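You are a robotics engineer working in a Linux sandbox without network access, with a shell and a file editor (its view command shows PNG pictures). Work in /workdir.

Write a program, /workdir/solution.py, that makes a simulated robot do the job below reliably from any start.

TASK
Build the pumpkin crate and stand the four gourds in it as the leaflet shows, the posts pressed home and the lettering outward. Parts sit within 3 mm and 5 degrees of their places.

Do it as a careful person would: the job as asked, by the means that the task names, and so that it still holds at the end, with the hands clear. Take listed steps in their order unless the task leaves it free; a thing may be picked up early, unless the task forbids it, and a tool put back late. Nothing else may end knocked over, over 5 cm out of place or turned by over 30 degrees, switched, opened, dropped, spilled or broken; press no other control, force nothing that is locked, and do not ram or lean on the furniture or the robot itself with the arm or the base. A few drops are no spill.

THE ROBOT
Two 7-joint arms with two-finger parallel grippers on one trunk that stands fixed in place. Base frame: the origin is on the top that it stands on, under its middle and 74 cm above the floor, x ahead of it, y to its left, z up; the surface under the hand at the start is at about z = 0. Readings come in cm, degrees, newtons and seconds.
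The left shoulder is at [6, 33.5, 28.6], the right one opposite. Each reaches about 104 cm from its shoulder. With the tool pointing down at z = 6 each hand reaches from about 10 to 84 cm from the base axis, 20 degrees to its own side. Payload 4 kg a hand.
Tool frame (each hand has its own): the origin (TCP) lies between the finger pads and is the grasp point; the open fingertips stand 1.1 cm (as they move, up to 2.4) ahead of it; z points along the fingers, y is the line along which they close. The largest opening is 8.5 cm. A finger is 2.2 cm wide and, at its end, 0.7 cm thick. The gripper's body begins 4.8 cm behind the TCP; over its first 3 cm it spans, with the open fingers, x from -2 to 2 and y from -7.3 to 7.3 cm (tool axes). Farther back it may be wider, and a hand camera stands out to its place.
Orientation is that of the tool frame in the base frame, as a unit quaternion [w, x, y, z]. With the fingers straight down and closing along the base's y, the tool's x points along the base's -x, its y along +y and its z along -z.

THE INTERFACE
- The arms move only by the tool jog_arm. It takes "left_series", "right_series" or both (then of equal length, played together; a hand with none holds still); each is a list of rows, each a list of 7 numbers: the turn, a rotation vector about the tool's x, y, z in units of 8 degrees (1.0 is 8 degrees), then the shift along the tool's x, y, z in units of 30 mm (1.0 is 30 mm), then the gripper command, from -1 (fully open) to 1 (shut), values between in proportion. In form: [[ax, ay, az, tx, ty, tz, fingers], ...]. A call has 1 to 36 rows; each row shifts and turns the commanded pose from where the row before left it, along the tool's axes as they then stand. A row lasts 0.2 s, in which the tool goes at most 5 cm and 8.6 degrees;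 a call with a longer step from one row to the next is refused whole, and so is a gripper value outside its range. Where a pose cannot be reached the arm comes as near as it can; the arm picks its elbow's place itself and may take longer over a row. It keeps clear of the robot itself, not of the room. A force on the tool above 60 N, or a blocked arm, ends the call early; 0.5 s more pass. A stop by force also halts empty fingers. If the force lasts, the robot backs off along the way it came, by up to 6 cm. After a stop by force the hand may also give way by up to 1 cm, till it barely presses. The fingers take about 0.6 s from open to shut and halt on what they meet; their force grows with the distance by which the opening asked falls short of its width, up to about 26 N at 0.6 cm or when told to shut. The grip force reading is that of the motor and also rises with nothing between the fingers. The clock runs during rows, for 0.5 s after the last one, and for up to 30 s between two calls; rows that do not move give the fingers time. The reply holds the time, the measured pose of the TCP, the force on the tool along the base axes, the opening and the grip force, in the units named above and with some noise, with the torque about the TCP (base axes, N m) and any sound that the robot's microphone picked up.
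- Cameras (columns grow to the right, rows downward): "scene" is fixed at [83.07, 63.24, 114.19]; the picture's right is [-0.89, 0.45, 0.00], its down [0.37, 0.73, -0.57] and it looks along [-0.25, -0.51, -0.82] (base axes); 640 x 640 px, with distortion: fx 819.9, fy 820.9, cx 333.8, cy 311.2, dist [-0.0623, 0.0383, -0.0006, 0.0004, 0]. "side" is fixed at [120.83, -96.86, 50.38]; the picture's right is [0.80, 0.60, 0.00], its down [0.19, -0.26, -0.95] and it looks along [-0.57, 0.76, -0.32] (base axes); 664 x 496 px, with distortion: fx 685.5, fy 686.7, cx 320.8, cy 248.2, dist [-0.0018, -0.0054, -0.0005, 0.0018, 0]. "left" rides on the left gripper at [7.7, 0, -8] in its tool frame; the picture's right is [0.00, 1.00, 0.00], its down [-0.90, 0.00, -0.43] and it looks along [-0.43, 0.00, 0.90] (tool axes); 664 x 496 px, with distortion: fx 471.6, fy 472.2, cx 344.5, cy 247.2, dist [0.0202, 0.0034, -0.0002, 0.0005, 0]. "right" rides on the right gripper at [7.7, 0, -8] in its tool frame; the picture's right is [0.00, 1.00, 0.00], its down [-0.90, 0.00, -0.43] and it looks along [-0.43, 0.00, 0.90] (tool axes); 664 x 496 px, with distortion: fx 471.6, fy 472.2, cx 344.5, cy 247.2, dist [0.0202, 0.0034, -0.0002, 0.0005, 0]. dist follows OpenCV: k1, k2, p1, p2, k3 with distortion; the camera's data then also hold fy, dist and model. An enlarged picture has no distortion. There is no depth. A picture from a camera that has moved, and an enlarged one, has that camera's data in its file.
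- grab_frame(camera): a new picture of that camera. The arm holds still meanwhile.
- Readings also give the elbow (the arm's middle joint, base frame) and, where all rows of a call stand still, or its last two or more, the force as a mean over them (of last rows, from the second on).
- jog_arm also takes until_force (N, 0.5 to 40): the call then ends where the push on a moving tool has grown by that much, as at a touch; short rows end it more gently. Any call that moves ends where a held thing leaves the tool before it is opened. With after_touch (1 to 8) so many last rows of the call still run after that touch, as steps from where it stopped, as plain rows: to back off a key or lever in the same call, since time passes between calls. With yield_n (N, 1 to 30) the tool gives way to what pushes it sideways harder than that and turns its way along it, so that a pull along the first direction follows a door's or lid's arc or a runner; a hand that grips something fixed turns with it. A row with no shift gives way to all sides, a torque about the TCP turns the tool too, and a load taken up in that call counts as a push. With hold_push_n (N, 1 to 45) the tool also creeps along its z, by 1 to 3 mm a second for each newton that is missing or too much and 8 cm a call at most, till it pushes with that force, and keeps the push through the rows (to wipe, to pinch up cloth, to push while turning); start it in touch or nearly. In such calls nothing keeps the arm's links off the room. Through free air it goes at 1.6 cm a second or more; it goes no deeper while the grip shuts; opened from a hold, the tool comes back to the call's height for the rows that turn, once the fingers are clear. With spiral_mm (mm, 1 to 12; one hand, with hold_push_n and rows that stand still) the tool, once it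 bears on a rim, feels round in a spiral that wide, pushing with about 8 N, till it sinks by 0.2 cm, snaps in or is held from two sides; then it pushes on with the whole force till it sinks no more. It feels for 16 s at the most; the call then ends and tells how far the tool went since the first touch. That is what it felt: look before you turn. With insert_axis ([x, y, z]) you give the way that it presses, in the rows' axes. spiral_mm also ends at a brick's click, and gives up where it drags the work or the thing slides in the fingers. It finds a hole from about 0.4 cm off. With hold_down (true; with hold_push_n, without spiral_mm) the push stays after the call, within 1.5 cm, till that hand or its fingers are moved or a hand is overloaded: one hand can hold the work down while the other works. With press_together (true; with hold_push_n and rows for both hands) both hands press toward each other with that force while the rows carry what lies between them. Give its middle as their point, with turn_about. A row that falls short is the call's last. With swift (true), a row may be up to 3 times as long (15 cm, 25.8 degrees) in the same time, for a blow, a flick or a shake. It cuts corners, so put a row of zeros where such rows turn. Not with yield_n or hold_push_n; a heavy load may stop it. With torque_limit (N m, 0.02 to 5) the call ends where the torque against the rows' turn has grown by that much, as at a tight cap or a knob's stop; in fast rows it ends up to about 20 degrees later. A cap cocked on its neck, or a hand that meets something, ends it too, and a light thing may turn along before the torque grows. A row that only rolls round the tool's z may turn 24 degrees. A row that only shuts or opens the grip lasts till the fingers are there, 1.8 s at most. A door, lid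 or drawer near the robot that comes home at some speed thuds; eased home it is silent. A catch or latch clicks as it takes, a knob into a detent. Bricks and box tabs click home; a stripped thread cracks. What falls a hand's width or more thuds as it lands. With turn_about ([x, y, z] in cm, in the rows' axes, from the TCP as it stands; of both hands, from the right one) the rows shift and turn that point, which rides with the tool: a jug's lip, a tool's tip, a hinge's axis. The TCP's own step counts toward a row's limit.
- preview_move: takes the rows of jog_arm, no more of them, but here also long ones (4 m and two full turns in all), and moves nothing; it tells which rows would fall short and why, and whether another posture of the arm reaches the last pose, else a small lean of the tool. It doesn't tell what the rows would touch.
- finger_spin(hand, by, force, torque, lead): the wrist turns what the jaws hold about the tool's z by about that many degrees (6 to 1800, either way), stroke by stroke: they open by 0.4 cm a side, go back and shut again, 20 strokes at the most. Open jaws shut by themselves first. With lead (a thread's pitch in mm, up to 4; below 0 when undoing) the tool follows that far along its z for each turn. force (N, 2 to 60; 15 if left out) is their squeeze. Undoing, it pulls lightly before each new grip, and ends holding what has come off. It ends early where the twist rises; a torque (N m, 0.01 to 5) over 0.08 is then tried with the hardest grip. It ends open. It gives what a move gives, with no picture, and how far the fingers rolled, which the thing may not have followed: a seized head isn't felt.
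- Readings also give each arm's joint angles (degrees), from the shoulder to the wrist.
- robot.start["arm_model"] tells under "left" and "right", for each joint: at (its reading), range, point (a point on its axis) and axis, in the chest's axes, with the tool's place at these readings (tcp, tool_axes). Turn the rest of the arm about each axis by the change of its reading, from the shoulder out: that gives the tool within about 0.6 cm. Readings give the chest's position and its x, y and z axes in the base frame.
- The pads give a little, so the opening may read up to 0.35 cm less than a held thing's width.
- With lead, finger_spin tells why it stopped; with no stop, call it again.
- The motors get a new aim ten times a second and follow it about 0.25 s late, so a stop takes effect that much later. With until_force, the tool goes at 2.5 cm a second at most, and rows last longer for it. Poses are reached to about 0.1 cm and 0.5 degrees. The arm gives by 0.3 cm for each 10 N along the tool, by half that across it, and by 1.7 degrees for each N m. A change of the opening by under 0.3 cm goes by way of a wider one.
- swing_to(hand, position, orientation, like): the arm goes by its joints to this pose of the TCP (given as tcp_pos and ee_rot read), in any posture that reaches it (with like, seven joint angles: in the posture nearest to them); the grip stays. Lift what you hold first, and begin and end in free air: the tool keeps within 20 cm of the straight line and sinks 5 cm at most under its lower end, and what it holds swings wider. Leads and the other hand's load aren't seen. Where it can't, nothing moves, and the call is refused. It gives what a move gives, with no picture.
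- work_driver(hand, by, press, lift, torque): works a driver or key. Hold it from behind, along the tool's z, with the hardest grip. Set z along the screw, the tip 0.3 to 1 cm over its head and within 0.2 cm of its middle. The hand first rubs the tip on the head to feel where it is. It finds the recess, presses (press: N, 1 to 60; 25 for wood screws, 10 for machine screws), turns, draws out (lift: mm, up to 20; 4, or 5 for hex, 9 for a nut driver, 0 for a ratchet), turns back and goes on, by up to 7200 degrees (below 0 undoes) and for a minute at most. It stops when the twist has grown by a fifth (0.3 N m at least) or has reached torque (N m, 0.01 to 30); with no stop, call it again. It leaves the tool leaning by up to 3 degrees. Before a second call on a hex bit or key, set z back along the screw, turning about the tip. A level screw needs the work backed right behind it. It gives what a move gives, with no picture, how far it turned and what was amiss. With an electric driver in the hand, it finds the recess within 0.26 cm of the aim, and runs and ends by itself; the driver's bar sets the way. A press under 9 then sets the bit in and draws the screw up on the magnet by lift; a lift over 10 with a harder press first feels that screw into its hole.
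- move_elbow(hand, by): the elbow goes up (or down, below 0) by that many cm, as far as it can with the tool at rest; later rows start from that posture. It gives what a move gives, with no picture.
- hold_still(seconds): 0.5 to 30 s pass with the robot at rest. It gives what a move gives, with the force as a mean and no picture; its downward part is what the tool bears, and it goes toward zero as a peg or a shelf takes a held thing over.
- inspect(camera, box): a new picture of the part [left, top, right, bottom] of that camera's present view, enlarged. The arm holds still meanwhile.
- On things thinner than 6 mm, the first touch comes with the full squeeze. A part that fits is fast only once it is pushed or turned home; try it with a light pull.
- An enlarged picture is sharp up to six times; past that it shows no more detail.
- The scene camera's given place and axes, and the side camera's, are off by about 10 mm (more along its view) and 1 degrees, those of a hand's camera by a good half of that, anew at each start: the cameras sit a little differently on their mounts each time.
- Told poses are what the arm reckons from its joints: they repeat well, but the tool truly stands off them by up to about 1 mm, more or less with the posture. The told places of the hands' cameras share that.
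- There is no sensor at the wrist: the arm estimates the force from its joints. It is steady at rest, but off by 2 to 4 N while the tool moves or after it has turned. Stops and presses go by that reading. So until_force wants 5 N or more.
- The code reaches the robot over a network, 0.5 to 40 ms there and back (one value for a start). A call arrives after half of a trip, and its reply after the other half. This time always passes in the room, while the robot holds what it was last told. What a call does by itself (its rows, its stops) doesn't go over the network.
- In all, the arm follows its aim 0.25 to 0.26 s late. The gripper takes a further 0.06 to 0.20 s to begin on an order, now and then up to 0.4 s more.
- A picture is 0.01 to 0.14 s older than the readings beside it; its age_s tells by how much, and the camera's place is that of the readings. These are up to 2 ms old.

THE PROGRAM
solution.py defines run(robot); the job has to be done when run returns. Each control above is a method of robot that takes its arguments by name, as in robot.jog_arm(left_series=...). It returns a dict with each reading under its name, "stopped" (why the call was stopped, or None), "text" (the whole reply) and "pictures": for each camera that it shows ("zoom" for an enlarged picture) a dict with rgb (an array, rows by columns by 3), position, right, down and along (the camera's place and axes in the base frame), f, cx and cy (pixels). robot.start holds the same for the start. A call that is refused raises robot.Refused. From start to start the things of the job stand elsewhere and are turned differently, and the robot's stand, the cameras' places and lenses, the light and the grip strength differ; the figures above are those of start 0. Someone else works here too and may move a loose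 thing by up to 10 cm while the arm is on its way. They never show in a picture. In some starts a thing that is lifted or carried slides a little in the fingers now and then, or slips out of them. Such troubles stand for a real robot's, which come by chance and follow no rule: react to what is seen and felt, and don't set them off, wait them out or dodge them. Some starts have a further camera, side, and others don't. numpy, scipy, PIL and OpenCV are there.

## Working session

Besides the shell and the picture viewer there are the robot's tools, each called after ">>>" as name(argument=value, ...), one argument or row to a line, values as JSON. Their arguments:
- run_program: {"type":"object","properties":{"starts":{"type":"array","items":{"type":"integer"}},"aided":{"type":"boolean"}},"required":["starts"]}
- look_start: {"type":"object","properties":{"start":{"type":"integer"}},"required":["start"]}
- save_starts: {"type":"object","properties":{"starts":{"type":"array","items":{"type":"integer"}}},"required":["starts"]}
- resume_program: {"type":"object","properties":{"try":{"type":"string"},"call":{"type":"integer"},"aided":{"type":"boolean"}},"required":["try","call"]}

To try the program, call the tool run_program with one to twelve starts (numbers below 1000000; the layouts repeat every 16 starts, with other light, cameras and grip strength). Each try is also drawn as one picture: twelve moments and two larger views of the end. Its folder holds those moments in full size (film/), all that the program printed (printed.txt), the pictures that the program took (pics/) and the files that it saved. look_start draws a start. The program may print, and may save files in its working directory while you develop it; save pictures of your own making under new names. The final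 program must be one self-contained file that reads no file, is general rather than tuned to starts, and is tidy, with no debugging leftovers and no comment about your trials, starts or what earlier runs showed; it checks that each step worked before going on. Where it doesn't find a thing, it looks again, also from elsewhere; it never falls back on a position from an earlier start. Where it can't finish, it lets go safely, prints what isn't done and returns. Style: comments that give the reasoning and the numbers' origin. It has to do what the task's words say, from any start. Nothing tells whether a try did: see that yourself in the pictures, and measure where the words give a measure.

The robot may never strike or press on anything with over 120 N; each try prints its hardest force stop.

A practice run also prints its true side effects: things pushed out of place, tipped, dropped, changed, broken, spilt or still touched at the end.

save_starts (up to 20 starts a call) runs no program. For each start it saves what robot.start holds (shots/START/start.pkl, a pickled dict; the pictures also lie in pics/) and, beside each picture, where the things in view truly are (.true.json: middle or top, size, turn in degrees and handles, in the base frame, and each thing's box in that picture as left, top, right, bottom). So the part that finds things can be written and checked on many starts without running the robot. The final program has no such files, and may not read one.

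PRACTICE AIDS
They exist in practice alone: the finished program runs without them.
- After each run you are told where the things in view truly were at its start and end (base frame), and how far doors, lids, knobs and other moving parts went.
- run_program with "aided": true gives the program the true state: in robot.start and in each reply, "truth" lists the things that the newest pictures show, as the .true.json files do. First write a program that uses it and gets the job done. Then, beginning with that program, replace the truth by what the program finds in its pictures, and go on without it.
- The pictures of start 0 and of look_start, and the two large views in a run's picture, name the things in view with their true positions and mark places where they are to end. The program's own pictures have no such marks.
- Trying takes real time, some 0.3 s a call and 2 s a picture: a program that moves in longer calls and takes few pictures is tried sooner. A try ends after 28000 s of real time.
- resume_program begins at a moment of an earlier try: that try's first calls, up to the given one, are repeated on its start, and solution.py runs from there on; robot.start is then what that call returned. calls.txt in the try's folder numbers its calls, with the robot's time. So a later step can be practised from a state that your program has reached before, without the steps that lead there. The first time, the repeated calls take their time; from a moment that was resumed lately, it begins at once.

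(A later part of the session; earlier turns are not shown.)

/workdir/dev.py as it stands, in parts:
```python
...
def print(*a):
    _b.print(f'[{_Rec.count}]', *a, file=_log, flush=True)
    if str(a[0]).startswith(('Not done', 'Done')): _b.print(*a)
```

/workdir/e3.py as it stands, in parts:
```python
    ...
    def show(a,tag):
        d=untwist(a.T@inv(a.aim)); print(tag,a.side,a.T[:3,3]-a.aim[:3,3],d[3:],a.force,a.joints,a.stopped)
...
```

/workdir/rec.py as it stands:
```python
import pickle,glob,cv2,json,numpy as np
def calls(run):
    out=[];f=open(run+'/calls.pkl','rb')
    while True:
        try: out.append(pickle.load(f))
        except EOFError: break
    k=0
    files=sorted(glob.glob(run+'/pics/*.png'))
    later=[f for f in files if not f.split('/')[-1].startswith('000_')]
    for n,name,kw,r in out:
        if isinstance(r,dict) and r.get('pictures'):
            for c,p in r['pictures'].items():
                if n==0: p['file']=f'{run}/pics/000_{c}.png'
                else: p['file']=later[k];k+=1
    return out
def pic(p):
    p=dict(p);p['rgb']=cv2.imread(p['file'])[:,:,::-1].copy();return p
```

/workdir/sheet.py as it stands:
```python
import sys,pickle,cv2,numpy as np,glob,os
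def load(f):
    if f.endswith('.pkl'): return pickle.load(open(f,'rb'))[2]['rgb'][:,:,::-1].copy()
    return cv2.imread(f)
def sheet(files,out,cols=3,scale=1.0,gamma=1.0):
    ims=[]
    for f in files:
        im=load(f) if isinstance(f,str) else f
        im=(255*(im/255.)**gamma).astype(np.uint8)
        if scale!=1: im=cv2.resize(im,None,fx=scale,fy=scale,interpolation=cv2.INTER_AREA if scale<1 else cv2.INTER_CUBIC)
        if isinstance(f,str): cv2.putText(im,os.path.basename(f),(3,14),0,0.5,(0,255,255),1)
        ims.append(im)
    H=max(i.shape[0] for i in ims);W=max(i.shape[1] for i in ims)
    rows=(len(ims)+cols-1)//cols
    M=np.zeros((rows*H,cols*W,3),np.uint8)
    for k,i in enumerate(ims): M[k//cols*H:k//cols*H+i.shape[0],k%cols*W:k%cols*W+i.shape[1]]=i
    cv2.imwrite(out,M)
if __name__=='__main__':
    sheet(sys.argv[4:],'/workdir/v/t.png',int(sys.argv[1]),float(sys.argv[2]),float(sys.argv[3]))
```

```bash
cd /workdir && cut -c1-200 runs/007_start0/log.txt | sed -n '/WALL/,$p'
```

```text
[172] WALL end panel None [9.8 0.  0. ]
[177]    fit end panel [-0.03 -0.01  0.    0.    0.    0.1 ] 0.98 81
[180]    fit end panel [ 0.    0.02  0.    0.    0.   -0.12] 0.86 71
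[181]    grip 0.59 [-2.2  1.5  6.6]
[181]    off [-0.15  0.05 -0.12 -0.03  0.32  0.2 ]
[182]    held 0.59
[182]    fit end panel [-0.06 -0.    0.11 -0.    1.15  0.26] 0.92 55
[183]    lifted 0.59 [-2.1  2.1  5.3] None
[185]    held 0.59
[185]    fit end panel [ 0.06 -0.01  0.22 -0.    0.53  0.49] 0.86 63
[187]    held 0.59
[187]    fit end panel [ 0.02  0.01 -0.03 -0.   -0.08  0.03] 0.88 64
[187]    crate [ 0.    0.07 -0.  ] 0.95 757 [0.   0.   0.02]
[189]    held 0.59
[189]    fit end panel [ 0.04  0.01  0.   -0.   -0.13  0.02] 0.88 64
[189]    crate [-0.   -0.   -0.02] 0.95 939 [0.   0.   0.02]
[189]    fit post [-0.    0.    0.    0.    0.   -0.04] 0.9 189
[189]    fit post [-0.02  0.01  0.    0.    0.   -0.91] 0.93 183
[192]     align 3 0.05 [ 0.03  0.02 -0.04 -0.09  0.03  0.14]
[193]     feel [ 0.04 -0.03  6.94 -0.09 -0.03 -0.14] [ 2.8 -2.1 -6.6] [-0.14  0.12  0.02] None
[194]     feel [ 0.04 -0.01  6.64 -0.09 -0.14 -0.14] [ 2.8 -2.  -5.5] [-0.02  0.02  0.02] None
[195]     feel [ 0.05  0.01  6.62 -0.08 -0.26 -0.14] [ 1.2 -3.8 -2.1] [-0.02  0.   -0.02] None
[196]     feel [ 0.   -0.04  6.03 -0.09 -0.03 -0.14] [ 2.5 -2.7 -7.2] [0.04 0.01 0.1 ] None
[197]    held 0.59
[197]    fit end panel [-0.05  0.02  0.12 -0.    0.81 -0.11] 0.88 53
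[199]     feel [ 0.08 -0.06 -0.02 -0.21 -0.03 -0.14] [-1.9 -1.2  7.7] [-0.05  0.11 -0.08] None
[202]    fit end panel [ 0.05 -0.07 -0.25 -0.07  1.42 -0.18] 0.96 66
[202] WALL end panel None [-9.8  0.   0. ]
[207]    fit end panel [-0.03 -0.02  0.    0.    0.   -0.01] 0.98 83
[210]    fit end panel [-0.    0.03  0.    0.    0.    0.04] 0.89 74
[211]    grip 0.59 [-0.3 -0.4 -1. ]
[211]    off [-0.    0.12  0.1   0.24  0.1  -0.06]
[212]    held 0.59
[212]    fit end panel [-0.03  0.02  0.08  0.    0.41  0.  ] 0.93 56
[213]    lifted 0.59 [-0.4 -1.4 -1.5] None
[215]    held 0.59
[215]    fit end panel [ 0.02  0.01  0.01 -0.   -0.16  0.11] 0.97 71
[217]    held 0.59
[217]    fit end panel [ 0.01  0.02 -0.07  0.   -0.26 -0.04] 0.9 66
[217]    crate [ 0.01 -0.04 -0.15] 0.92 729 [0.   0.   0.02]
[219]    held 0.59
[219]    fit end panel [ 0.    0.02 -0.1   0.   -0.33 -0.07] 0.82 60
[219]    crate [ 0.01 -0.    0.03] 0.93 933 [0.   0.   0.02]
[219]    fit post [ 0.    0.01  0.    0.    0.   -0.54] 0.85 191
[219]    fit post [-0.01 -0.    0.    0.    0.    0.12] 0.95 190
[219]     align 0 0.04 [ 0.05  0.03  0.13  0.11 -0.22  0.02]
[220]     feel [ 0.1  -0.03  6.78  0.11  0.22 -0.02] [ 0.   0.3 -0.3] [-0.13 -0.09  0.04] None
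[221]     feel [ 0.11  0.02  6.66  0.03 -0.36 -0.02] [-1.  -0.7  3.1] [-0.03 -0.07 -0.06] None
[222]     feel [ 0.09  0.01  6.63  0.14 -0.35 -0.02] [-1.4 -0.8  6.3] [-0.05 -0.05  0.07] None
[223]     feel [ 0.1  -0.02  5.86  0.    0.1  -0.02] [-0.6 -0.9 -1.1] [0.17 0.19 0.12] None
[224]    held 0.59
[224]    fit end panel [ 0.03  0.04 -0.35  0.   -1.9  -0.33] 0.81 47
[226]     feel [ 0.12 -0.03 -0.15 -0.01  0.22  0.1 ] [0.8 1.4 1.3] [-0.17  0.13 -0.13] stopped in row 9 (right hand): the force on the tool changed by as much as was asked; the commanded pose now lies
[229]    fit end panel [ 0.    0.02 -0.   -0.02  0.01  0.32] 1.0 30
[229] WALL slat None [0.  5.8 0. ]
[234]    fit slat [ 0.12 -0.06  0.    0.    0.    0.03] 0.87 95
[237]    fit slat [-0.    0.04  0.    0.    0.   -0.07] 0.9 35
[238]    grip 0.59 [-0.2 -0.3 -2.2]
[238]    off [ 0.02  0.05 -0.02  0.24  0.1  -0.29]
[239]    held 0.59
[239]    fit slat [ 0.42  0.01 -0.03  0.   -2.17  0.03] 0.88 44
[240]    lifted 0.59 [-0.4 -0.7 -2.7] None
[242]    held 0.59
[242]    fit slat [ 0.24  0.02  0.1   0.   -0.08 -0.06] 0.76 44
[244]    held 0.59
[244]    fit slat [ 0.02  0.01 -0.07  0.    0.69  0.06] 0.8 44
[244]    crate [-0.02 -0.08  0.27] 0.91 373 [0.01 0.01 0.04]
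[246]    held 0.59
[246]    fit slat [ 0.06  0.   -0.4  -0.   -0.33  0.02] 0.88 52
[246]    crate [-0.    0.01  0.05] 0.92 521 [0.   0.   0.02]
[246]    fit post [ 0.   -0.01  0.    0.    0.   -0.73] 0.86 67
[246]    fit post [-0.01  0.    0.    0.    0.   -0.04] 0.93 39
[248]     align 2 0.037 [-0.02  0.02 -0.   -0.15  0.07  0.05]
[249]     feel [-0.03 -0.03  6.86 -0.24  0.01 -0.05] [-1.3  0.4  2.9] [ 0.   -0.08 -0.01] None
[250]     feel [ 0.02 -0.04  6.66 -0.16  0.09 -0.13] [-0.8  0.7  3.9] [-0.04 -0.01  0.06] None
[251]     feel [ 0.05 -0.02  6.43 -0.17  0.25 -0.13] [-0.9  1.9  4.6] [-0.22  0.03  0.13] None
[252]     feel [0.05 0.   6.03 0.07 0.35 0.11] [0.3 2.4 3.7] [-0.23  0.18  0.03] None
[253]    held 0.59
[253]    fit slat [-0.14  0.01 -0.13 -0.    4.17 -0.03] 0.84 48
[254]     feel [-0.03  0.03  5.12  0.06  0.51 -0.05] [-1.2 -1.5 -0.5] [-0.17  0.09 -0.1 ] stopped in row 11 (right hand): the force on the tool changed by as much as was asked; the commanded pose now 
[255]    held 0.59
[255]    fit slat [-0.24 -0.01 -0.37  0.01  5.24  0.15] 0.82 37
[255] Not done: blocked
[255] real time 510
```

```bash
cd /workdir && cat > snd.py <<'E'
import rec,sys,re
for run in sys.argv[1:]:
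    C=rec.calls(run)
    for n,name,kw,r in C:
        if isinstance(r,dict):
            t=[l for l in r.get('text','').split('\n') if not re.match(r'(left_|right_|time_s|chest|truth|Picture|picture)',l) and l.strip()]
            if t and name!='grab_frame' and n: print(run[-8:],n,name,{k:v for k,v in kw.items() if 'series' not in k},' | '.join(t)[:330])
        else: print(run,n,r)
E
python snd.py runs/007_start0 runs/007_start11 | head -50; python - <<'E'
import rec
C=rec.calls('/workdir/runs/007_start0')
print(C[63][3].keys()); print(C[63][3]['truth'])
E
```

```text
7_start0 3 jog_arm {} left joints allow a turn about the tool's z of: [260.0, -130.0]
7_start0 5 jog_arm {} left joints allow a turn about the tool's z of: [340.0, -110.0]
7_start0 7 jog_arm {} left joints allow a turn about the tool's z of: [250.0, -190.0]
7_start0 9 jog_arm {} left joints allow a turn about the tool's z of: [250.0, -140.0]
7_start0 11 jog_arm {} left joints allow a turn about the tool's z of: [260.0, -180.0]
7_start0 13 jog_arm {} left joints allow a turn about the tool's z of: [180.0, -250.0]
7_start0 15 jog_arm {} left joints allow a turn about the tool's z of: [240.0, -160.0]
7_start0 17 jog_arm {} left joints allow a turn about the tool's z of: [160.0, -190.0]
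7_start0 18 jog_arm {} right joints allow a turn about the tool's z of: [130.0, -260.0]
7_start0 20 jog_arm {} right joints allow a turn about the tool's z of: [110.0, -340.0]
7_start0 22 jog_arm {} right joints allow a turn about the tool's z of: [180.0, -260.0]
7_start0 24 jog_arm {} right joints allow a turn about the tool's z of: [190.0, -250.0]
7_start0 26 jog_arm {} right joints allow a turn about the tool's z of: [140.0, -250.0]
7_start0 28 jog_arm {} right joints allow a turn about the tool's z of: [250.0, -180.0]
7_start0 30 jog_arm {} right joints allow a turn about the tool's z of: [160.0, -240.0]
7_start0 32 jog_arm {} right joints allow a turn about the tool's z of: [190.0, -160.0]
7_start0 33 jog_arm {} left joints allow a turn about the tool's z of: [160.0, -190.0]
7_start0 34 jog_arm {} left joints allow a turn about the tool's z of: [230.0, -200.0]
7_start0 36 jog_arm {} left joints allow a turn about the tool's z of: [230.0, -200.0]
7_start0 37 jog_arm {} left joints allow a turn about the tool's z of: [230.0, -210.0]
7_start0 39 jog_arm {} left joints allow a turn about the tool's z of: [230.0, -210.0]
7_start0 41 jog_arm {} left joints allow a turn about the tool's z of: [230.0, -200.0]
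7_start0 42 jog_arm {} left joints allow a turn about the tool's z of: [230.0, -200.0]
7_start0 44 jog_arm {} left joints allow a turn about the tool's z of: [240.0, -140.0]
7_start0 46 jog_arm {} left joints allow a turn about the tool's z of: [240.0, -160.0]
7_start0 48 jog_arm {} left joints allow a turn about the tool's z of: [240.0, -160.0]
7_start0 49 jog_arm {'until_force': 10} left joints allow a turn about the tool's z of: [240.0, -160.0]
7_start0 50 jog_arm {'until_force': 10} left joints allow a turn about the tool's z of: [240.0, -160.0]
7_start0 51 jog_arm {'until_force': 10} left joints allow a turn about the tool's z of: [240.0, -160.0]
7_start0 52 jog_arm {'until_force': 10} left joints allow a turn about the tool's z of: [240.0, -160.0]
7_start0 53 jog_arm {'until_force': 10} left joints allow a turn about the tool's z of: [240.0, -160.0]
7_start0 54 jog_arm {'until_force': 10} left joints allow a turn about the tool's z of: [240.0, -160.0]
7_start0 55 jog_arm {'until_force': 10} left joints allow a turn about the tool's z of: [240.0, -160.0] | heard: snap
7_start0 56 jog_arm {'until_force': 10} left joints allow a turn about the tool's z of: [240.0, -160.0]
7_start0 57 jog_arm {'until_force': 10} left joints allow a turn about the tool's z of: [240.0, -160.0]
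7_start0 58 jog_arm {'until_force': 10} left joints allow a turn about the tool's z of: [240.0, -160.0]
7_start0 59 jog_arm {'until_force': 10} left joints allow a turn about the tool's z of: [240.0, -160.0]
7_start0 60 jog_arm {'until_force': 10} left joints allow a turn about the tool's z of: [240.0, -160.0]
7_start0 61 jog_arm {'until_force': 10} left joints allow a turn about the tool's z of: [240.0, -160.0]
7_start0 62 jog_arm {'hold_push_n': 30} left joints allow a turn about the tool's z of: [240.0, -160.0]
7_start0 64 jog_arm {} left joints allow a turn about the tool's z of: [240.0, -160.0]
7_start0 65 jog_arm {} left joints allow a turn about the tool's z of: [240.0, -150.0]
7_start0 66 jog_arm {} left joints allow a turn about the tool's z of: [240.0, -150.0]
7_start0 68 jog_arm {} left joints allow a turn about the tool's z of: [240.0, -150.0]
7_start0 69 jog_arm {} left joints allow a turn about the tool's z of: [220.0, -220.0]
7_start0 71 jog_arm {} left joints allow a turn about the tool's z of: [220.0, -220.0]
7_start0 72 jog_arm {} left joints allow a turn about the tool's z of: [220.0, -220.0]
7_start0 74 jog_arm {} left joints allow a turn about the tool's z of: [220.0, -220.0]
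7_start0 76 jog_arm {} left joints allow a turn about the tool's z of: [220.0, -220.0]
7_start0 77 jog_arm {} left joints allow a turn about the tool's z of: [220.0, -210.0]
dict_keys(['stopped', 'text', 'taken', 'truth', 'pictures'])
[{'name': 'crate floor', 'centre': [47.5, -0.6, 0.9], 'size': [22.6, 14.6, 1.8], 'yaw': 83.0, 'tilt': 0, 'foot_top_z': [0.0, 1.8]}, {'name': 'plain slat', 'centre': [64.3, -31.2, 2.0], 'size': [18.4, 0.6, 3.0], 'yaw': 80.0, 'tilt': 0, 'foot_top_z': [0.5, 3.5]}, {'name': 'lettered slat', 'centre': [54.5, -29.5, 2.0], 'size': [18.4, 0.6, 3.0], 'yaw': 80.0, 'tilt': 0, 'foot_top_z': [0.5, 3.5]}, {'name': 'crate end panel', 'centre': [44.6, -27.8, 3.5], 'size': [10.4, 0.6, 6.0], 'yaw': 80.0, 'tilt': 0, 'foot_top_z': [0.5, 6.5]}, {'name': 'plain slat', 'centre': [59.4, -30.4, 2.0], 'size': [18.4, 0.6, 3.0], 'yaw': 80.0, 'tilt': 0, 'foot_top_z': [0.5, 3.5]}, {'name': 'lettered slat', 'centre': [49.6, -28.7, 2.0], 'size': [18.4, 0.6, 3.0], 'yaw': 80.0, 'tilt': 0, 'foot_top_z': [0.5, 3.5]}, {'name': 'crate end panel', 'centre': [39.7, -27.0, 3.5], 'size': [10.4, 0.6, 6.0], 'yaw': 80.0, 'tilt': 0, 'foot_top_z': [0.5, 6.5]}, {'name': 'resin gourd', 'centre': [50.7, 20.4, 6.0], 'size': [4.9, 4.9, 8.3], 'yaw': 87.0, 'tilt': 0, 'foot_top_z': [1.8, 10.1]}, {'name': 'resin gourd', 'centre': [51.2, 29.4, 6.0], 'size': [4.9, 4.9, 8.3], 'yaw': 157.0, 'tilt': 0, 'foot_top_z': [1.8, 10.1]}, {'name': 'resin gourd', 'centre': [42.2, 20.9, 6.0], 'size': [4.9, 4.9, 8.3], 'yaw': -133.0, 'tilt': 0, 'foot_top_z': [1.8, 10.1]}, {'name': 'resin gourd', 'centre': [42.7, 29.9, 6.0], 'size': [4.9, 4.9, 8.3], 'yaw': -63.0, 'tilt': 0, 'foot_top_z': [1.8, 10.1]}, {'name': 'grooved corner post', 'centre': [65.2, 19.6, 4.6], 'size': [2.2, 2.2, 8.0], 'yaw': 87.0, 'tilt': 0, 'foot_top_z':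 [0.6, 8.6]}, {'name': 'grooved corner post', 'centre': [65.7, 28.6, 4.6], 'size': [2.2, 2.2, 8.0], 'yaw': 87.0, 'tilt': 0, 'foot_top_z': [0.6, 8.6]}, {'name': 'grooved corner post', 'centre': [52.0, -11.1, 4.6], 'size': [2.2, 2.2, 8.0], 'yaw': 83.0, 'tilt': 0, 'foot_top_z': [0.6, 8.6]}, {'name': 'grooved corner post', 'centre': [59.2, 28.9, 4.6], 'size': [2.2, 2.2, 8.0], 'yaw': 87.0, 'tilt': 0, 'foot_top_z': [0.6, 8.6]}, {'name': 'slotted slat board', 'centre': [52.0, -29.1, 0.8], 'size': [21.5, 30.0, 1.5], 'yaw': 80.0, 'tilt': 0, 'foot_top_z': [0.0, 1.5]}]Traceback (most recent call last):
  File "/workdir/snd.py", line 7, in <module>
    if t and name!='grab_frame' and n: print(run[-8:],n,name,{k:v for k,v in kw.items() if 'series' not in k},' | '.join(t)[:330])
                                       ~~~~~^^^^^^^^^^^^^^^^^^^^^^^^^^^^^^^^^^^^^^^^^^^^^^^^^^^^^^^^^^^^^^^^^^^^^^^^^^^^^^^^^^^^^^
BrokenPipeError: [Errno 32] Broken pipe
```

```bash
cd /workdir && grep -A14 -h "align" runs/007_start11/log.txt | grep -v "^left\|^right" | cut -c1-120 | head -90
```

```text
[48]     align 1 0.012 [-0.   -0.03 -0.   -0.24 -0.04 -0.08]
[49]     feel [ 0.01 -0.02  1.36 -0.24  0.04  0.08] [-3.8  5.1 -1.6] [-0.12 -0.11  0.06] None
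[50]     feel [-0.   -0.01  1.12 -0.24  0.04  0.08] [-3.4  4.3 -0.7] [ 0.06 -0.2  -0.02] None
[51]     feel [-0.03 -0.01  0.7  -0.11  0.14  0.08] [-1.5  4.2 -2.9] [-0.04  0.3   0.01] None
[52]     feel [-0.01 -0.    0.55 -0.24  0.04  0.08] [-2.2  5.2 -1. ] [-0.17 -0.16 -0.05] None
[53]     feel [ 0.01 -0.01  0.19 -0.24  0.04  0.08] [-1.7  4.8 -1.9] [0.06 0.05 0.01] None
[54]     feel [-0.    0.01  0.01 -0.11  0.14  0.08] [-1.6  4.1  1.1] [0.02 0.39 0.  ] None
[55]     feel [ 0.01  0.01  0.01 -0.13  0.02  0.2 ] [-4.4  5.5  6. ] [0.15 0.08 0.05] None
[56]     feel [ 0.02 -0.01  0.01 -0.13  0.02  0.2 ] [-0.9  1.2  3.1] [0.13 0.12 0.  ] None
[57]     feel [ 0.03 -0.02  0.   -0.13  0.02  0.2 ] [-2.6  1.6  6.6] [0.11 0.07 0.07] None
[58]     feel [ 0.03 -0.03  0.   -0.13  0.02 -0.03] [-3.3  2.7  9.5] [ 0.15  0.17 -0.07] None
[59]     feel [ 0.05 -0.05  0.   -0.15 -0.09 -0.03] [-2.8  2.1 11.8] [ 0.17  0.18 -0.13] None
[60]     feel [ 0.07 -0.06 -0.03 -0.15 -0.09  0.08] [-3.9  2.9 15.7] [ 0.21  0.21 -0.05] None
[61]     feel [ 0.1  -0.08 -0.06 -0.16 -0.2   0.08] [-5.5  3.7 17.9] [0.23 0.11 0.01] None
[62]     pressed [ 0.32 -0.19 -2.12 -0.42 -0.4   0.08] [-2.1  0.8 20.6] time_s: 107.0
--
[83]     align 1 0.02 [ 0.02  0.01 -0.   -0.05 -0.24 -0.08]
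[84]     feel [ 0.01 -0.02  1.38 -0.06  0.12 -0.03] [-1.1  2.2 -0.3] [-0.03 -0.1   0.02] None
[85]     feel [ 0.03 -0.05  1.12 -0.06  0.12 -0.03] [0.8 2.3 0.5] [-0.02  0.13  0.07] None
[86]     feel [ 0.01 -0.03  0.74  0.06  0.22 -0.03] [-0.6  1.7 -0.2] [ 0.1   0.06 -0.15] None
[87]     feel [ 0.07 -0.02  0.51 -0.06  0.12  0.08] [-0.5  2.2 -1.5] [-0.1   0.02  0.02] None
[88]     feel [ 0.06 -0.01  0.15  0.05  0.11 -0.03] [-2.   2.2  0.1] [ 0.07 -0.29  0.09] None
[89]     feel [ 0.03  0.01  0.01 -0.06  0.12  0.08] [-0.1  2.7  1.2] [0.1  0.2  0.06] None
[90]     feel [ 0.03  0.01  0.01 -0.06  0.12 -0.03] [-2.4  4.1  7. ] [ 0.04  0.04 -0.02] None
[91]     feel [ 0.03 -0.01  0.   -0.06  0.12  0.08] [-1.2  0.9  4.5] [0.05 0.05 0.01] None
[92]     feel [ 0.04 -0.03  0.   -0.06  0.12  0.08] [-2.2  1.9  8.6] [0.06 0.02 0.13] None
[93]     feel [ 0.04 -0.04  0.   -0.06  0.12  0.08] [-2.1  2.6 12. ] [0.13 0.24 0.02] None
[94]     feel [ 0.07 -0.04  0.01  0.05  0.11  0.19] [-3.3  3.8 15.7] [0.1  0.22 0.11] None
[95]     feel [ 0.09 -0.08  0.   -0.08  0.01  0.08] [-3.1  3.9 18.5] [0.13 0.16 0.08] None
[96]     feel [ 0.13 -0.1  -0.64 -0.08  0.01  0.19] [ 0.6  1.9 12.4] [-0.04  0.1   0.13] None
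[97]     pressed [ 0.22 -0.11 -2.13 -0.11 -0.22  0.08] [-1.8  5.6 25.4] time_s: 153.8
--
[117]     align 0 0.041 [ 0.06  0.   -0.   -0.06 -0.13  0.2 ]
[118]     feel [ 0.02  0.01  1.4  -0.06  0.13 -0.2 ] [-0.4  0.3  1.8] [-0.08 -0.04 -0.08] None
[119]     feel [ 0.03  0.    1.06 -0.06  0.13 -0.2 ] [-1.9 -1.  -1.4] [ 0.03 -0.09  0.08] None
[120]     feel [ 0.03  0.    0.79 -0.06  0.13 -0.2 ] [-0.3 -0.3 -0.5] [-0.12  0.06  0.01] None
[121]     feel [ 0.03 -0.01  0.51 -0.06  0.13 -0.2 ] [-1.8 -0.8 -0.2] [-0.05 -0.01 -0.06] None
[122]     feel [ 0.03 -0.01  0.19 -0.06  0.13 -0.2 ] [-0.3 -1.5 -0.4] [0.2  0.02 0.05] None
[123]     feel [ 0.04 -0.01  0.04 -0.06  0.13 -0.31] [-2.   0.2  3.3] [-0.05 -0.01  0.09] None
[124]     feel [ 0.04 -0.01  0.04 -0.06  0.13 -0.31] [-3.1  0.   8.1] [ 0.05  0.13 -0.04] None
[125]     feel [ 0.05 -0.01  0.04 -0.06  0.13 -0.31] [-0.9  0.8  4.3] [-0.04  0.2  -0.07] None
[126]     feel [ 0.07 -0.03  0.03 -0.08  0.01 -0.31] [-2.5  1.5  8.9] [-0.12  0.15  0.02] None
[127]     feel [ 0.08 -0.03  0.03 -0.06  0.13 -0.2 ] [-3.6  1.7 12.4] [-0.01  0.12 -0.01] None
[128]     feel [ 0.1  -0.04  0.02 -0.08  0.01 -0.31] [-3.8  1.6 16.5] [-0.05  0.15  0.03] None
[129]     feel [ 0.19 -0.04 -0.52 -0.1  -0.1  -0.31] [-0.3  0.   9.9] [ 0.2   0.28 -0.13] None
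[130]     feel [ 0.2  -0.05 -0.52 -0.1  -0.1  -0.31] [-2.1  1.9 13.9] [ 0.08  0.09 -0.02] None
[131]     pressed [ 0.35 -0.1  -2.71 -0.24 -0.31 -0.31] [-1.4  1.5 18.8] time_s: 198.6
--
[152]     align 1 0.019 [ 0.01 -0.03  0.07 -0.08 -0.01  0.23]
[153]     feel [-0.01  0.06  1.34 -0.08  0.01 -0.23] [-0.4  0.3  0.2] [ 0.12 -0.14 -0.01] None
[154]     feel [-0.03  0.01  1.1  -0.08  0.01 -0.23] [-0.5  0.5  1.1] [-0.13 -0.1  -0.03] None
[155]     feel [-0.03  0.03  0.77  0.03 -0.01 -0.23] [0.9 0.9 0.2] [-0.05  0.17 -0.04] None
[156]     feel [-0.03  0.01  0.48 -0.08  0.01 -0.23] [ 0.3  1.  -0.3] [-0.1   0.06  0.12] None
[157]     feel [-0.04  0.    0.16 -0.08  0.01 -0.23] [-1.   1.1  1.9] [ 0.1  -0.25 -0.11] None
[158]     feel [-0.04  0.03 -0.   -0.08  0.01 -0.23] [-0.9  1.1  4.3] [-0.11 -0.02  0.08] None
[159]     feel [-0.03  0.02 -0.   -0.08  0.01 -0.34] [-1.9  2.  11.1] [ 0.02  0.07 -0.12] None
[160]     feel [-0.02  0.02 -0.   -0.1  -0.11 -0.23] [-0.5  0.4  4.4] [-0.04  0.16  0.03] None
[161]     feel [-0.02  0.02 -0.01 -0.1  -0.11 -0.23] [-1.9  0.9 10.2] [-0.04  0.09  0.07] None
[162]     feel [-0.02  0.02 -0.01  0.03 -0.01 -0.23] [-3.1  1.2 15. ] [ 0.09  0.08 -0.05] None
[163]     feel [ 0.06  0.02 -0.49  0.02 -0.12 -0.23] [-0.8  0.5  8. ] [ 0.09  0.06 -0.07] None
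[164]     feel [ 0.05  0.01 -0.49  0.02 -0.12 -0.34] [ 0.2  0.9 12.2] [ 0.14  0.18 -0.07] None
[165]     feel [ 0.07 -0.01 -0.52 -0.   -0.24 -0.23] [-1.9  1.5 16.3] [ 0.1   0.06 -0.01] None
[166]     pressed [ 0.19 -0.03 -2.77 -0.24 -0.32 -0.23] [-0.1  1.2 18.5] time_s: 245.2
--
[193]     align 4 0.044 [-0.05 -0.01  0.02 -0.03  0.15 -0.14]
[194]     feel [ 0.01 -0.01  6.89 -0.03 -0.15  0.26] [ 0.8 -1.2 -1.1] [ 0.12 -0.1   0.14] None
[195]     feel [ 0.01  0.    6.6  -0.03 -0.15  0.26] [ 2.7 -0.8 -1.8] [-0.03  0.33 -0.04] None
[196]     feel [ 0.04  0.01  6.25 -0.15 -0.13  0.26] [ 1.  -1.8 -1. ] [-0.01 -0.1  -0.16] None
[197]     feel [ 0.    0.01  6.04 -0.15 -0.13  0.26] [ 1.4 -2.1 -0.8] [ 0.04 -0.01  0.01] None
[198]    held 0.6
[198]    fit end panel [ 0.14 -0.02  0.07  0.01 -3.37 -0.13] 0.72 43
[200]     feel [-0.03  0.07  0.66 -0.11  0.1   0.14] [-0.3 -0.3  0.3] [ 0.05  0.08 -0.05] stopped in row 5 (right hand):
[201]    held 0.6
[201]    fit end panel [ 0.07 -0.02  0.05 -0.01  0.23 -0.08] 0.67 14
[201] Not done: blocked
[201] real time 418
```

```bash
cd /workdir && sed -i 's/(left_|right_|time_s/(left|right|time_s/' snd.py && python snd.py runs/007_start* | cut -c1-360; python - <<'E'
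import rec
C=rec.calls('/workdir/runs/007_start0')
print(C[55][3].keys()); print({k:v for k,v in C[55][3].items() if k not in('truth','text')})
E
ls runs/007_start0/pics/ | grep png | tail -8 | tr '\n' ' '; python sheet.py 4 0.72 0.7 runs/007_start0/pics/{189,197,246,253,255}_right.png runs/007_start11/pics/{198,201}_right.png runs/007_start8/pics/256_right.png
```

```text
7_start0 55 jog_arm {'until_force': 10} heard: snap
7_start0 88 jog_arm {'until_force': 10} heard: snap
7_start0 123 jog_arm {'until_force': 10} heard: snap
7_start0 158 jog_arm {'until_force': 10} heard: snap
7_start0 226 jog_arm {'until_force': 8} stopped in row 9 (right hand): the force on the tool changed by as much as was asked; the commanded pose now lies on the row's line, as far along as the tool got
7_start0 254 jog_arm {'until_force': 8} stopped in row 11 (right hand): the force on the tool changed by as much as was asked; the commanded pose now lies on the row's line, as far along as the tool got
_start11 54 jog_arm {'until_force': 10} heard: snap
_start11 89 jog_arm {'until_force': 10} heard: snap
_start11 123 jog_arm {'until_force': 10} heard: snap
_start11 158 jog_arm {'until_force': 10} heard: snap
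_start11 200 jog_arm {'until_force': 8} stopped in row 5 (right hand): the force on the tool changed by as much as was asked; the commanded pose now lies on the row's line, as far along as the tool got
7_start8 57 jog_arm {'until_force': 10} heard: snap
7_start8 91 jog_arm {'until_force': 10} heard: snap
7_start8 124 jog_arm {'until_force': 10} heard: snap
7_start8 159 jog_arm {'until_force': 10} heard: snap
7_start8 198 jog_arm {'until_force': 8} stopped in row 9 (right hand): the force on the tool changed by as much as was asked; the commanded pose now lies on the row's line, as far along as the tool got
7_start8 227 jog_arm {'until_force': 8} stopped in row 7 (right hand): the force on the tool changed by as much as was asked; the commanded pose now lies on the row's line, as far along as the tool got
7_start8 255 jog_arm {'until_force': 8} stopped in row 12 (right hand): the force on the tool changed by as much as was asked; the commanded pose now lies on the row's line, as far along as the tool got
dict_keys(['stopped', 'text', 'time_s', 'left_tcp_pos', 'left_ee_rot', 'left_contact_force', 'left_mean force', 'left_moment', 'left_grip_width', 'left_gripper_force', 'left_joint angles', 'left_elbow', 'right_tcp_pos', 'right_ee_rot', 'right_contact_force', 'right_mean force', 'right_moment', 'right_grip_width', 'right_gripper_force', 'right_joint angles', 'right_elbow', "left joints allow a turn about the tool's z of", 'chest position', 'chest axes', 'heard', 'truth', 'pictures'])
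{'stopped': None, 'time_s': 95.5, 'left_tcp_pos': [52.16, -10.97, 8.33], 'left_ee_rot': [0.001, 0.998, -0.064, 0.005], 'left_contact_force': [-2.4, 2.2, 7.2], 'left_mean force': [-2.59, 2.16, 7.16], 'left_moment': [-0.02, 0.03, 0.07], 'left_grip_width': 2.2, 'left_gripper_force': 26.1, 'left_joint angles': [31.1, 59.8, -31.8, 57.6, 29.5, 69.0, -52.2], 'left_elbow': [37.3, 14.9, 50.01], 'right_tcp_pos': [42.01, -43.97, 33.03], 'right_ee_rot': [-0.001, 0.996, -0.004, 0.087], 'right_contact_force': [-3.7, 2.1, 7.3], 'right_mean force': [-3.74, 2.02, 7.27], 'right_moment': [-0.68, -0.42, -0.16], 'right_grip_width': 8.51, 'right_gripper_force': 0.0, 'right_joint angles': [-52.4, 4.3, -34.8, 99.5, -0.7, 67.5, 17.6], 'right_elbow': [7.2, -35.62, 70.61], "left joints allow a turn about the tool's z of": [240.0, -160.0], 'chest position': [-0.02, -0.0, 28.59], 'chest axes': [[1.0, 0.0, 0.0001], [0.0, 1.0, 0.0], [-0.0001, 0.0, 1.0]], 'heard': 'snap', 'pictures': {}}
271_right.png 274_right.png 276_right.png 279_right.png 281_right.png 283_right.png 291_right.png 293_right.png [ WARN:0@0.018] global loadsave.cpp:275 findDecoder imread_('runs/007_start0/pics/189_right.png'): can't open/read file: check file path/integrity
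Traceback (most recent call last):
  File "/workdir/sheet.py", line 19, in <module>
    sheet(sys.argv[4:],'/workdir/v/t.png',int(sys.argv[1]),float(sys.argv[2]),float(sys.argv[3]))
    ~~~~~^^^^^^^^^^^^^^^^^^^^^^^^^^^^^^^^^^^^^^^^^^^^^^^^^^^^^^^^^^^^^^^^^^^^^^^^^^^^^^^^^^^^^^^^
  File "/workdir/sheet.py", line 9, in sheet
    im=(255*(im/255.)**gamma).astype(np.uint8)
             ~~^~~~~
TypeError: unsupported operand type(s) for /: 'NoneType' and 'float'
```

View /workdir/v/t.png

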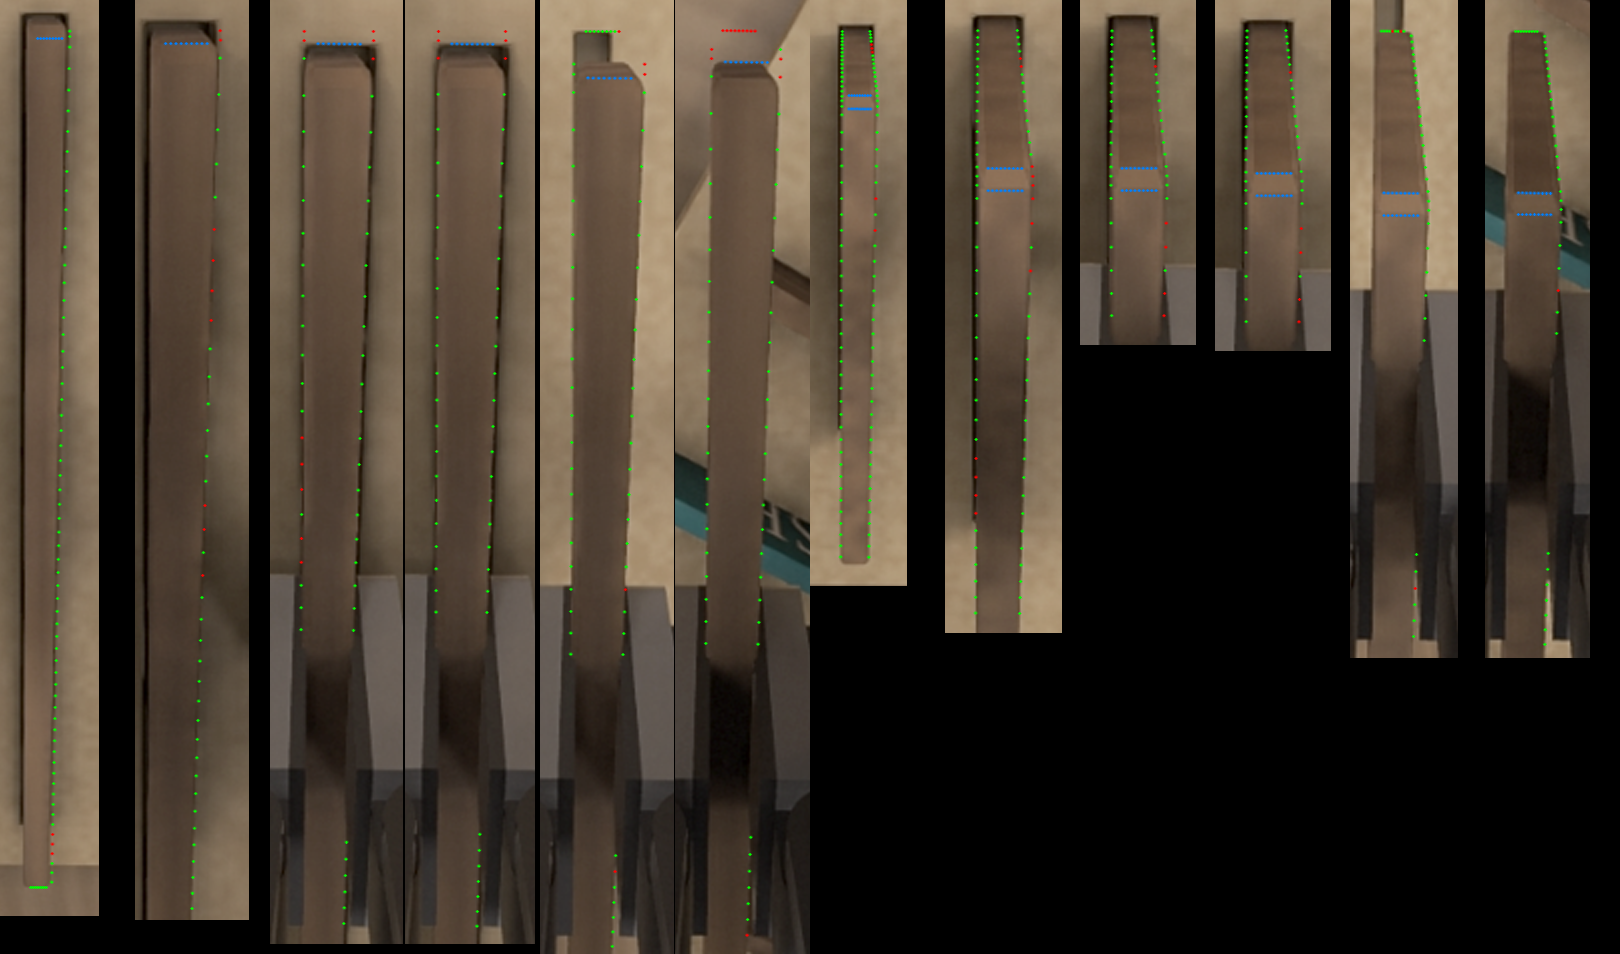

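```bash
cd /workdir && cat > show.py <<'E'
# show.py COLS SCALE run:n,n,n ...   (n = my call number; nearest earlier picture)
import sys,rec,sheet,cv2,numpy as np,glob
ims=[]
for a in sys.argv[3:]:
    run,ns=a.split(':');run=glob.glob('runs/'+run.replace('_','_start') )[0];C=rec.calls(run)
    P={n:list(r['pictures'].values())[0]['file'] for n,name,kw,r in C if n and isinstance(r,dict) and r.get('pictures')}
    for n in ns.split(','):
        k=max(m for m in P if m<=int(n));im=cv2.imread(P[k]);im=(255*(im/255.)**.7).astype(np.uint8)
        cv2.putText(im,f'{a.split(":")[0]}:{k}',(3,20),0,.7,(0,255,255),2);ims.append(im)
sheet.sheet(ims,'v/t.png',int(sys.argv[1]),float(sys.argv[2]))
E
python show.py 3 0.9 007_0:246,253,255 007_11:198,201 007_8:256; cut -c1-140 runs/007_start8/log.txt | sed -n '/WALL/,$p' | grep -v "held\|lifted"
```

```text
[173] WALL end panel None [9.8 0.  0. ]
[178]    fit end panel [-0.02 -0.04  0.    0.    0.   -0.03] 0.93 78
[181]    fit end panel [ 0.   -0.02  0.    0.    0.    0.06] 0.82 65
[182]    grip 0.61 [ 4.6  0.8 -1.8]
[182]    off [-0.08 -0.07 -0.05  0.01  0.16 -0.26]
[183]    fit end panel [ 0.13  0.   -0.26  0.   -1.68 -0.14] 0.86 50
[186]    fit end panel [ 0.01 -0.01 -0.08 -0.   -0.27  0.02] 0.97 71
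[188]    fit end panel [ 0.03 -0.01  0.02 -0.   -0.14  0.11] 0.93 68
[188]    crate [-0.03  0.07  0.01] 0.94 744 [0.   0.   0.02]
[190]    fit end panel [ 0.01 -0.01 -0.02 -0.   -0.15  0.03] 0.96 70
[190]    crate [-0.   -0.01 -0.03] 0.92 918 [0.   0.   0.02]
[190]    fit post [-0.  -0.   0.   0.   0.  -0.1] 0.81 173
[190]    fit post [-0.01  0.    0.    0.    0.   -0.63] 0.98 203
[191]     align 1 0.04 [ 0.02 -0.03  0.01 -0.01 -0.05 -0.04]
[192]     feel [ 0.03  0.03  6.94 -0.01  0.05  0.04] [-7.  -0.6  4.5] [ 0.03  0.01 -0.03] None
[193]     feel [ 0.02  0.03  6.64 -0.01  0.05  0.04] [-7.2 -0.7  4.4] [-0.06  0.04 -0.04] None
[194]     feel [ 0.05  0.03  6.27 -0.01  0.05  0.04] [-8.   0.1  3.8] [-0.02 -0.09  0.02] None
[195]     feel [ 0.05  0.04  6.02 -0.01  0.05  0.04] [-7.5 -0.7  4.2] [ 0.01  0.06 -0.07] None
[196]    fit end panel [-0.1  -0.02  0.17 -0.    1.25  0.1 ] 0.82 49
[198]     feel [ 0.06  0.06  0.01 -0.01  0.05  0.04] [-1.  -0.4 -0.3] [-0.12 -0.07 -0.06] stopped in row 9 (right hand): the force on the to
[201]    fit end panel [ 0.05  0.05 -0.28 -0.13  1.21 -0.02] 0.96 66
[201] WALL end panel None [-9.8  0.   0. ]
[206]    fit end panel [-0.04 -0.01  0.    0.    0.   -0.02] 0.82 69
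[209]    fit end panel [ 0.01 -0.04  0.    0.    0.    0.15] 0.86 69
[210]    grip 0.61 [-1.7 -1.4  1.3]
[210]    off [ 0.01 -0.1   0.03  0.16 -0.01  0.  ]
[211]    fit end panel [ 0.08 -0.02 -0.58 -0.01 -2.17 -0.03] 0.79 46
[214]    fit end panel [ 0.02 -0.   -0.1  -0.   -0.37 -0.04] 0.96 70
[216]    fit end panel [ 0.03 -0.   -0.03 -0.   -0.26 -0.06] 0.93 68
[216]    crate [-0.01  0.01 -0.03] 0.92 719 [0.   0.   0.02]
[218]    fit end panel [ 0.01  0.01 -0.14  0.   -0.41 -0.16] 0.9 66
[218]    crate [-0. -0.  0.] 0.91 908 [0.   0.   0.02]
[218]    fit post [ 0.    0.01  0.    0.    0.   -0.23] 0.81 178
[218]    fit post [-0.01 -0.    0.    0.    0.    0.7 ] 0.91 186
[220]     align 2 0.006 [-0.01  0.01  0.02  0.11  0.02  0.04]
[221]     feel [ 0.03 -0.02  6.95  0.11 -0.02 -0.04] [-0.6  1.3  0.9] [-0.12 -0.03  0.03] None
[222]     feel [ 0.04  0.    6.61  0.11 -0.02 -0.04] [-0.2  0.8  0.4] [ 0.14 -0.04  0.  ] None
[223]     feel [ 0.04 -0.01  6.33  0.11 -0.02 -0.04] [-0.6  0.9  1.2] [ 0.06 -0.02  0.05] None
[224]     feel [ 0.02 -0.02  6.05  0.11 -0.02 -0.04] [-1.   0.7  0.6] [ 0.14 -0.05 -0.02] None
[225]    fit end panel [-0.12 -0.    0.1   0.    1.2  -0.1 ] 0.83 50
[227]     feel [ 0.06  0.01 -0.01  0.11 -0.02 -0.04] [0.1 0.6 1.3] [-0.02 -0.11 -0.12] stopped in row 7 (right hand): the force on the tool 
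[230]    fit end panel [ 0.22 -0.02 -0.04 -0.09  1.68  0.09] 0.91 63
[230] WALL slat None [0.  5.8 0. ]
[235]    fit slat [0.18 0.08 0.   0.   0.   0.07] 0.61 48
[238]    fit slat [ 0.   -0.11  0.    0.    0.    0.2 ] 0.79 57
[239]    grip 0.61 [-1.5 -0.6  2.7]
[239]    off [-0.01 -0.06  0.   -0.    0.    0.14]
[240]    fit slat [ 0.15  0.01 -0.04 -0.    1.45 -0.12] 0.91 40
[243]    fit slat [ 0.27  0.   -0.12  0.   -1.1  -0.06] 0.89 47
[245]    fit slat [-0.2  -0.02 -0.06  0.    0.46  0.18] 0.98 50
[245]    crate [-0.02 -0.01  0.11] 0.95 322 [0.01 0.01 0.05]
[247]    fit slat [ 0.19 -0.02 -0.27 -0.   -2.99  0.16] 0.83 44
[247]    crate [ 0.02 -0.02 -0.09] 0.93 492 [0.   0.   0.02]
[247]    fit post [-0.   -0.06  0.    0.    0.   -0.15] 0.91 72
[247]    fit post [ 0.01 -0.    0.    0.    0.    0.24] 0.84 32
[249]     align 2 0.012 [-0.01 -0.01 -0.04 -0.09  0.08 -0.07]
[250]     feel [-0.   -0.01  6.95 -0.09 -0.08  0.14] [ 1.9 -0.8 -1.2] [0.09 0.03 0.13] None
[251]     feel [ 0.05 -0.04  6.7  -0.14  0.33  0.07] [1.1 1.4 1. ] [-0.19  0.01 -0.17] None
[252]     feel [ 0.07 -0.03  6.54 -0.21  0.58  0.14] [1.3 2.4 2.8] [-0.35 -0.07  0.  ] None
[253]     feel [ 0.04 -0.04  6.23 -0.13  0.49  0.14] [0.5 3.3 2.3] [-0.48 -0.06  0.04] None
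[254]    fit slat [ 0.28 -0.02 -0.02  0.    0.31  0.17] 0.83 38
[255]     feel [-0.   -0.02  5.03 -0.2   0.74  0.14] [ 1.2 -4.2 -4.4] [-0.15  0.03 -0.14] stopped in row 12 (right hand): the force on the t
[256]    fit slat [-0.13 -0.01  0.14  0.01  5.42  0.14] 0.57 30
[256] Not done: blocked
[256] real time 496
```

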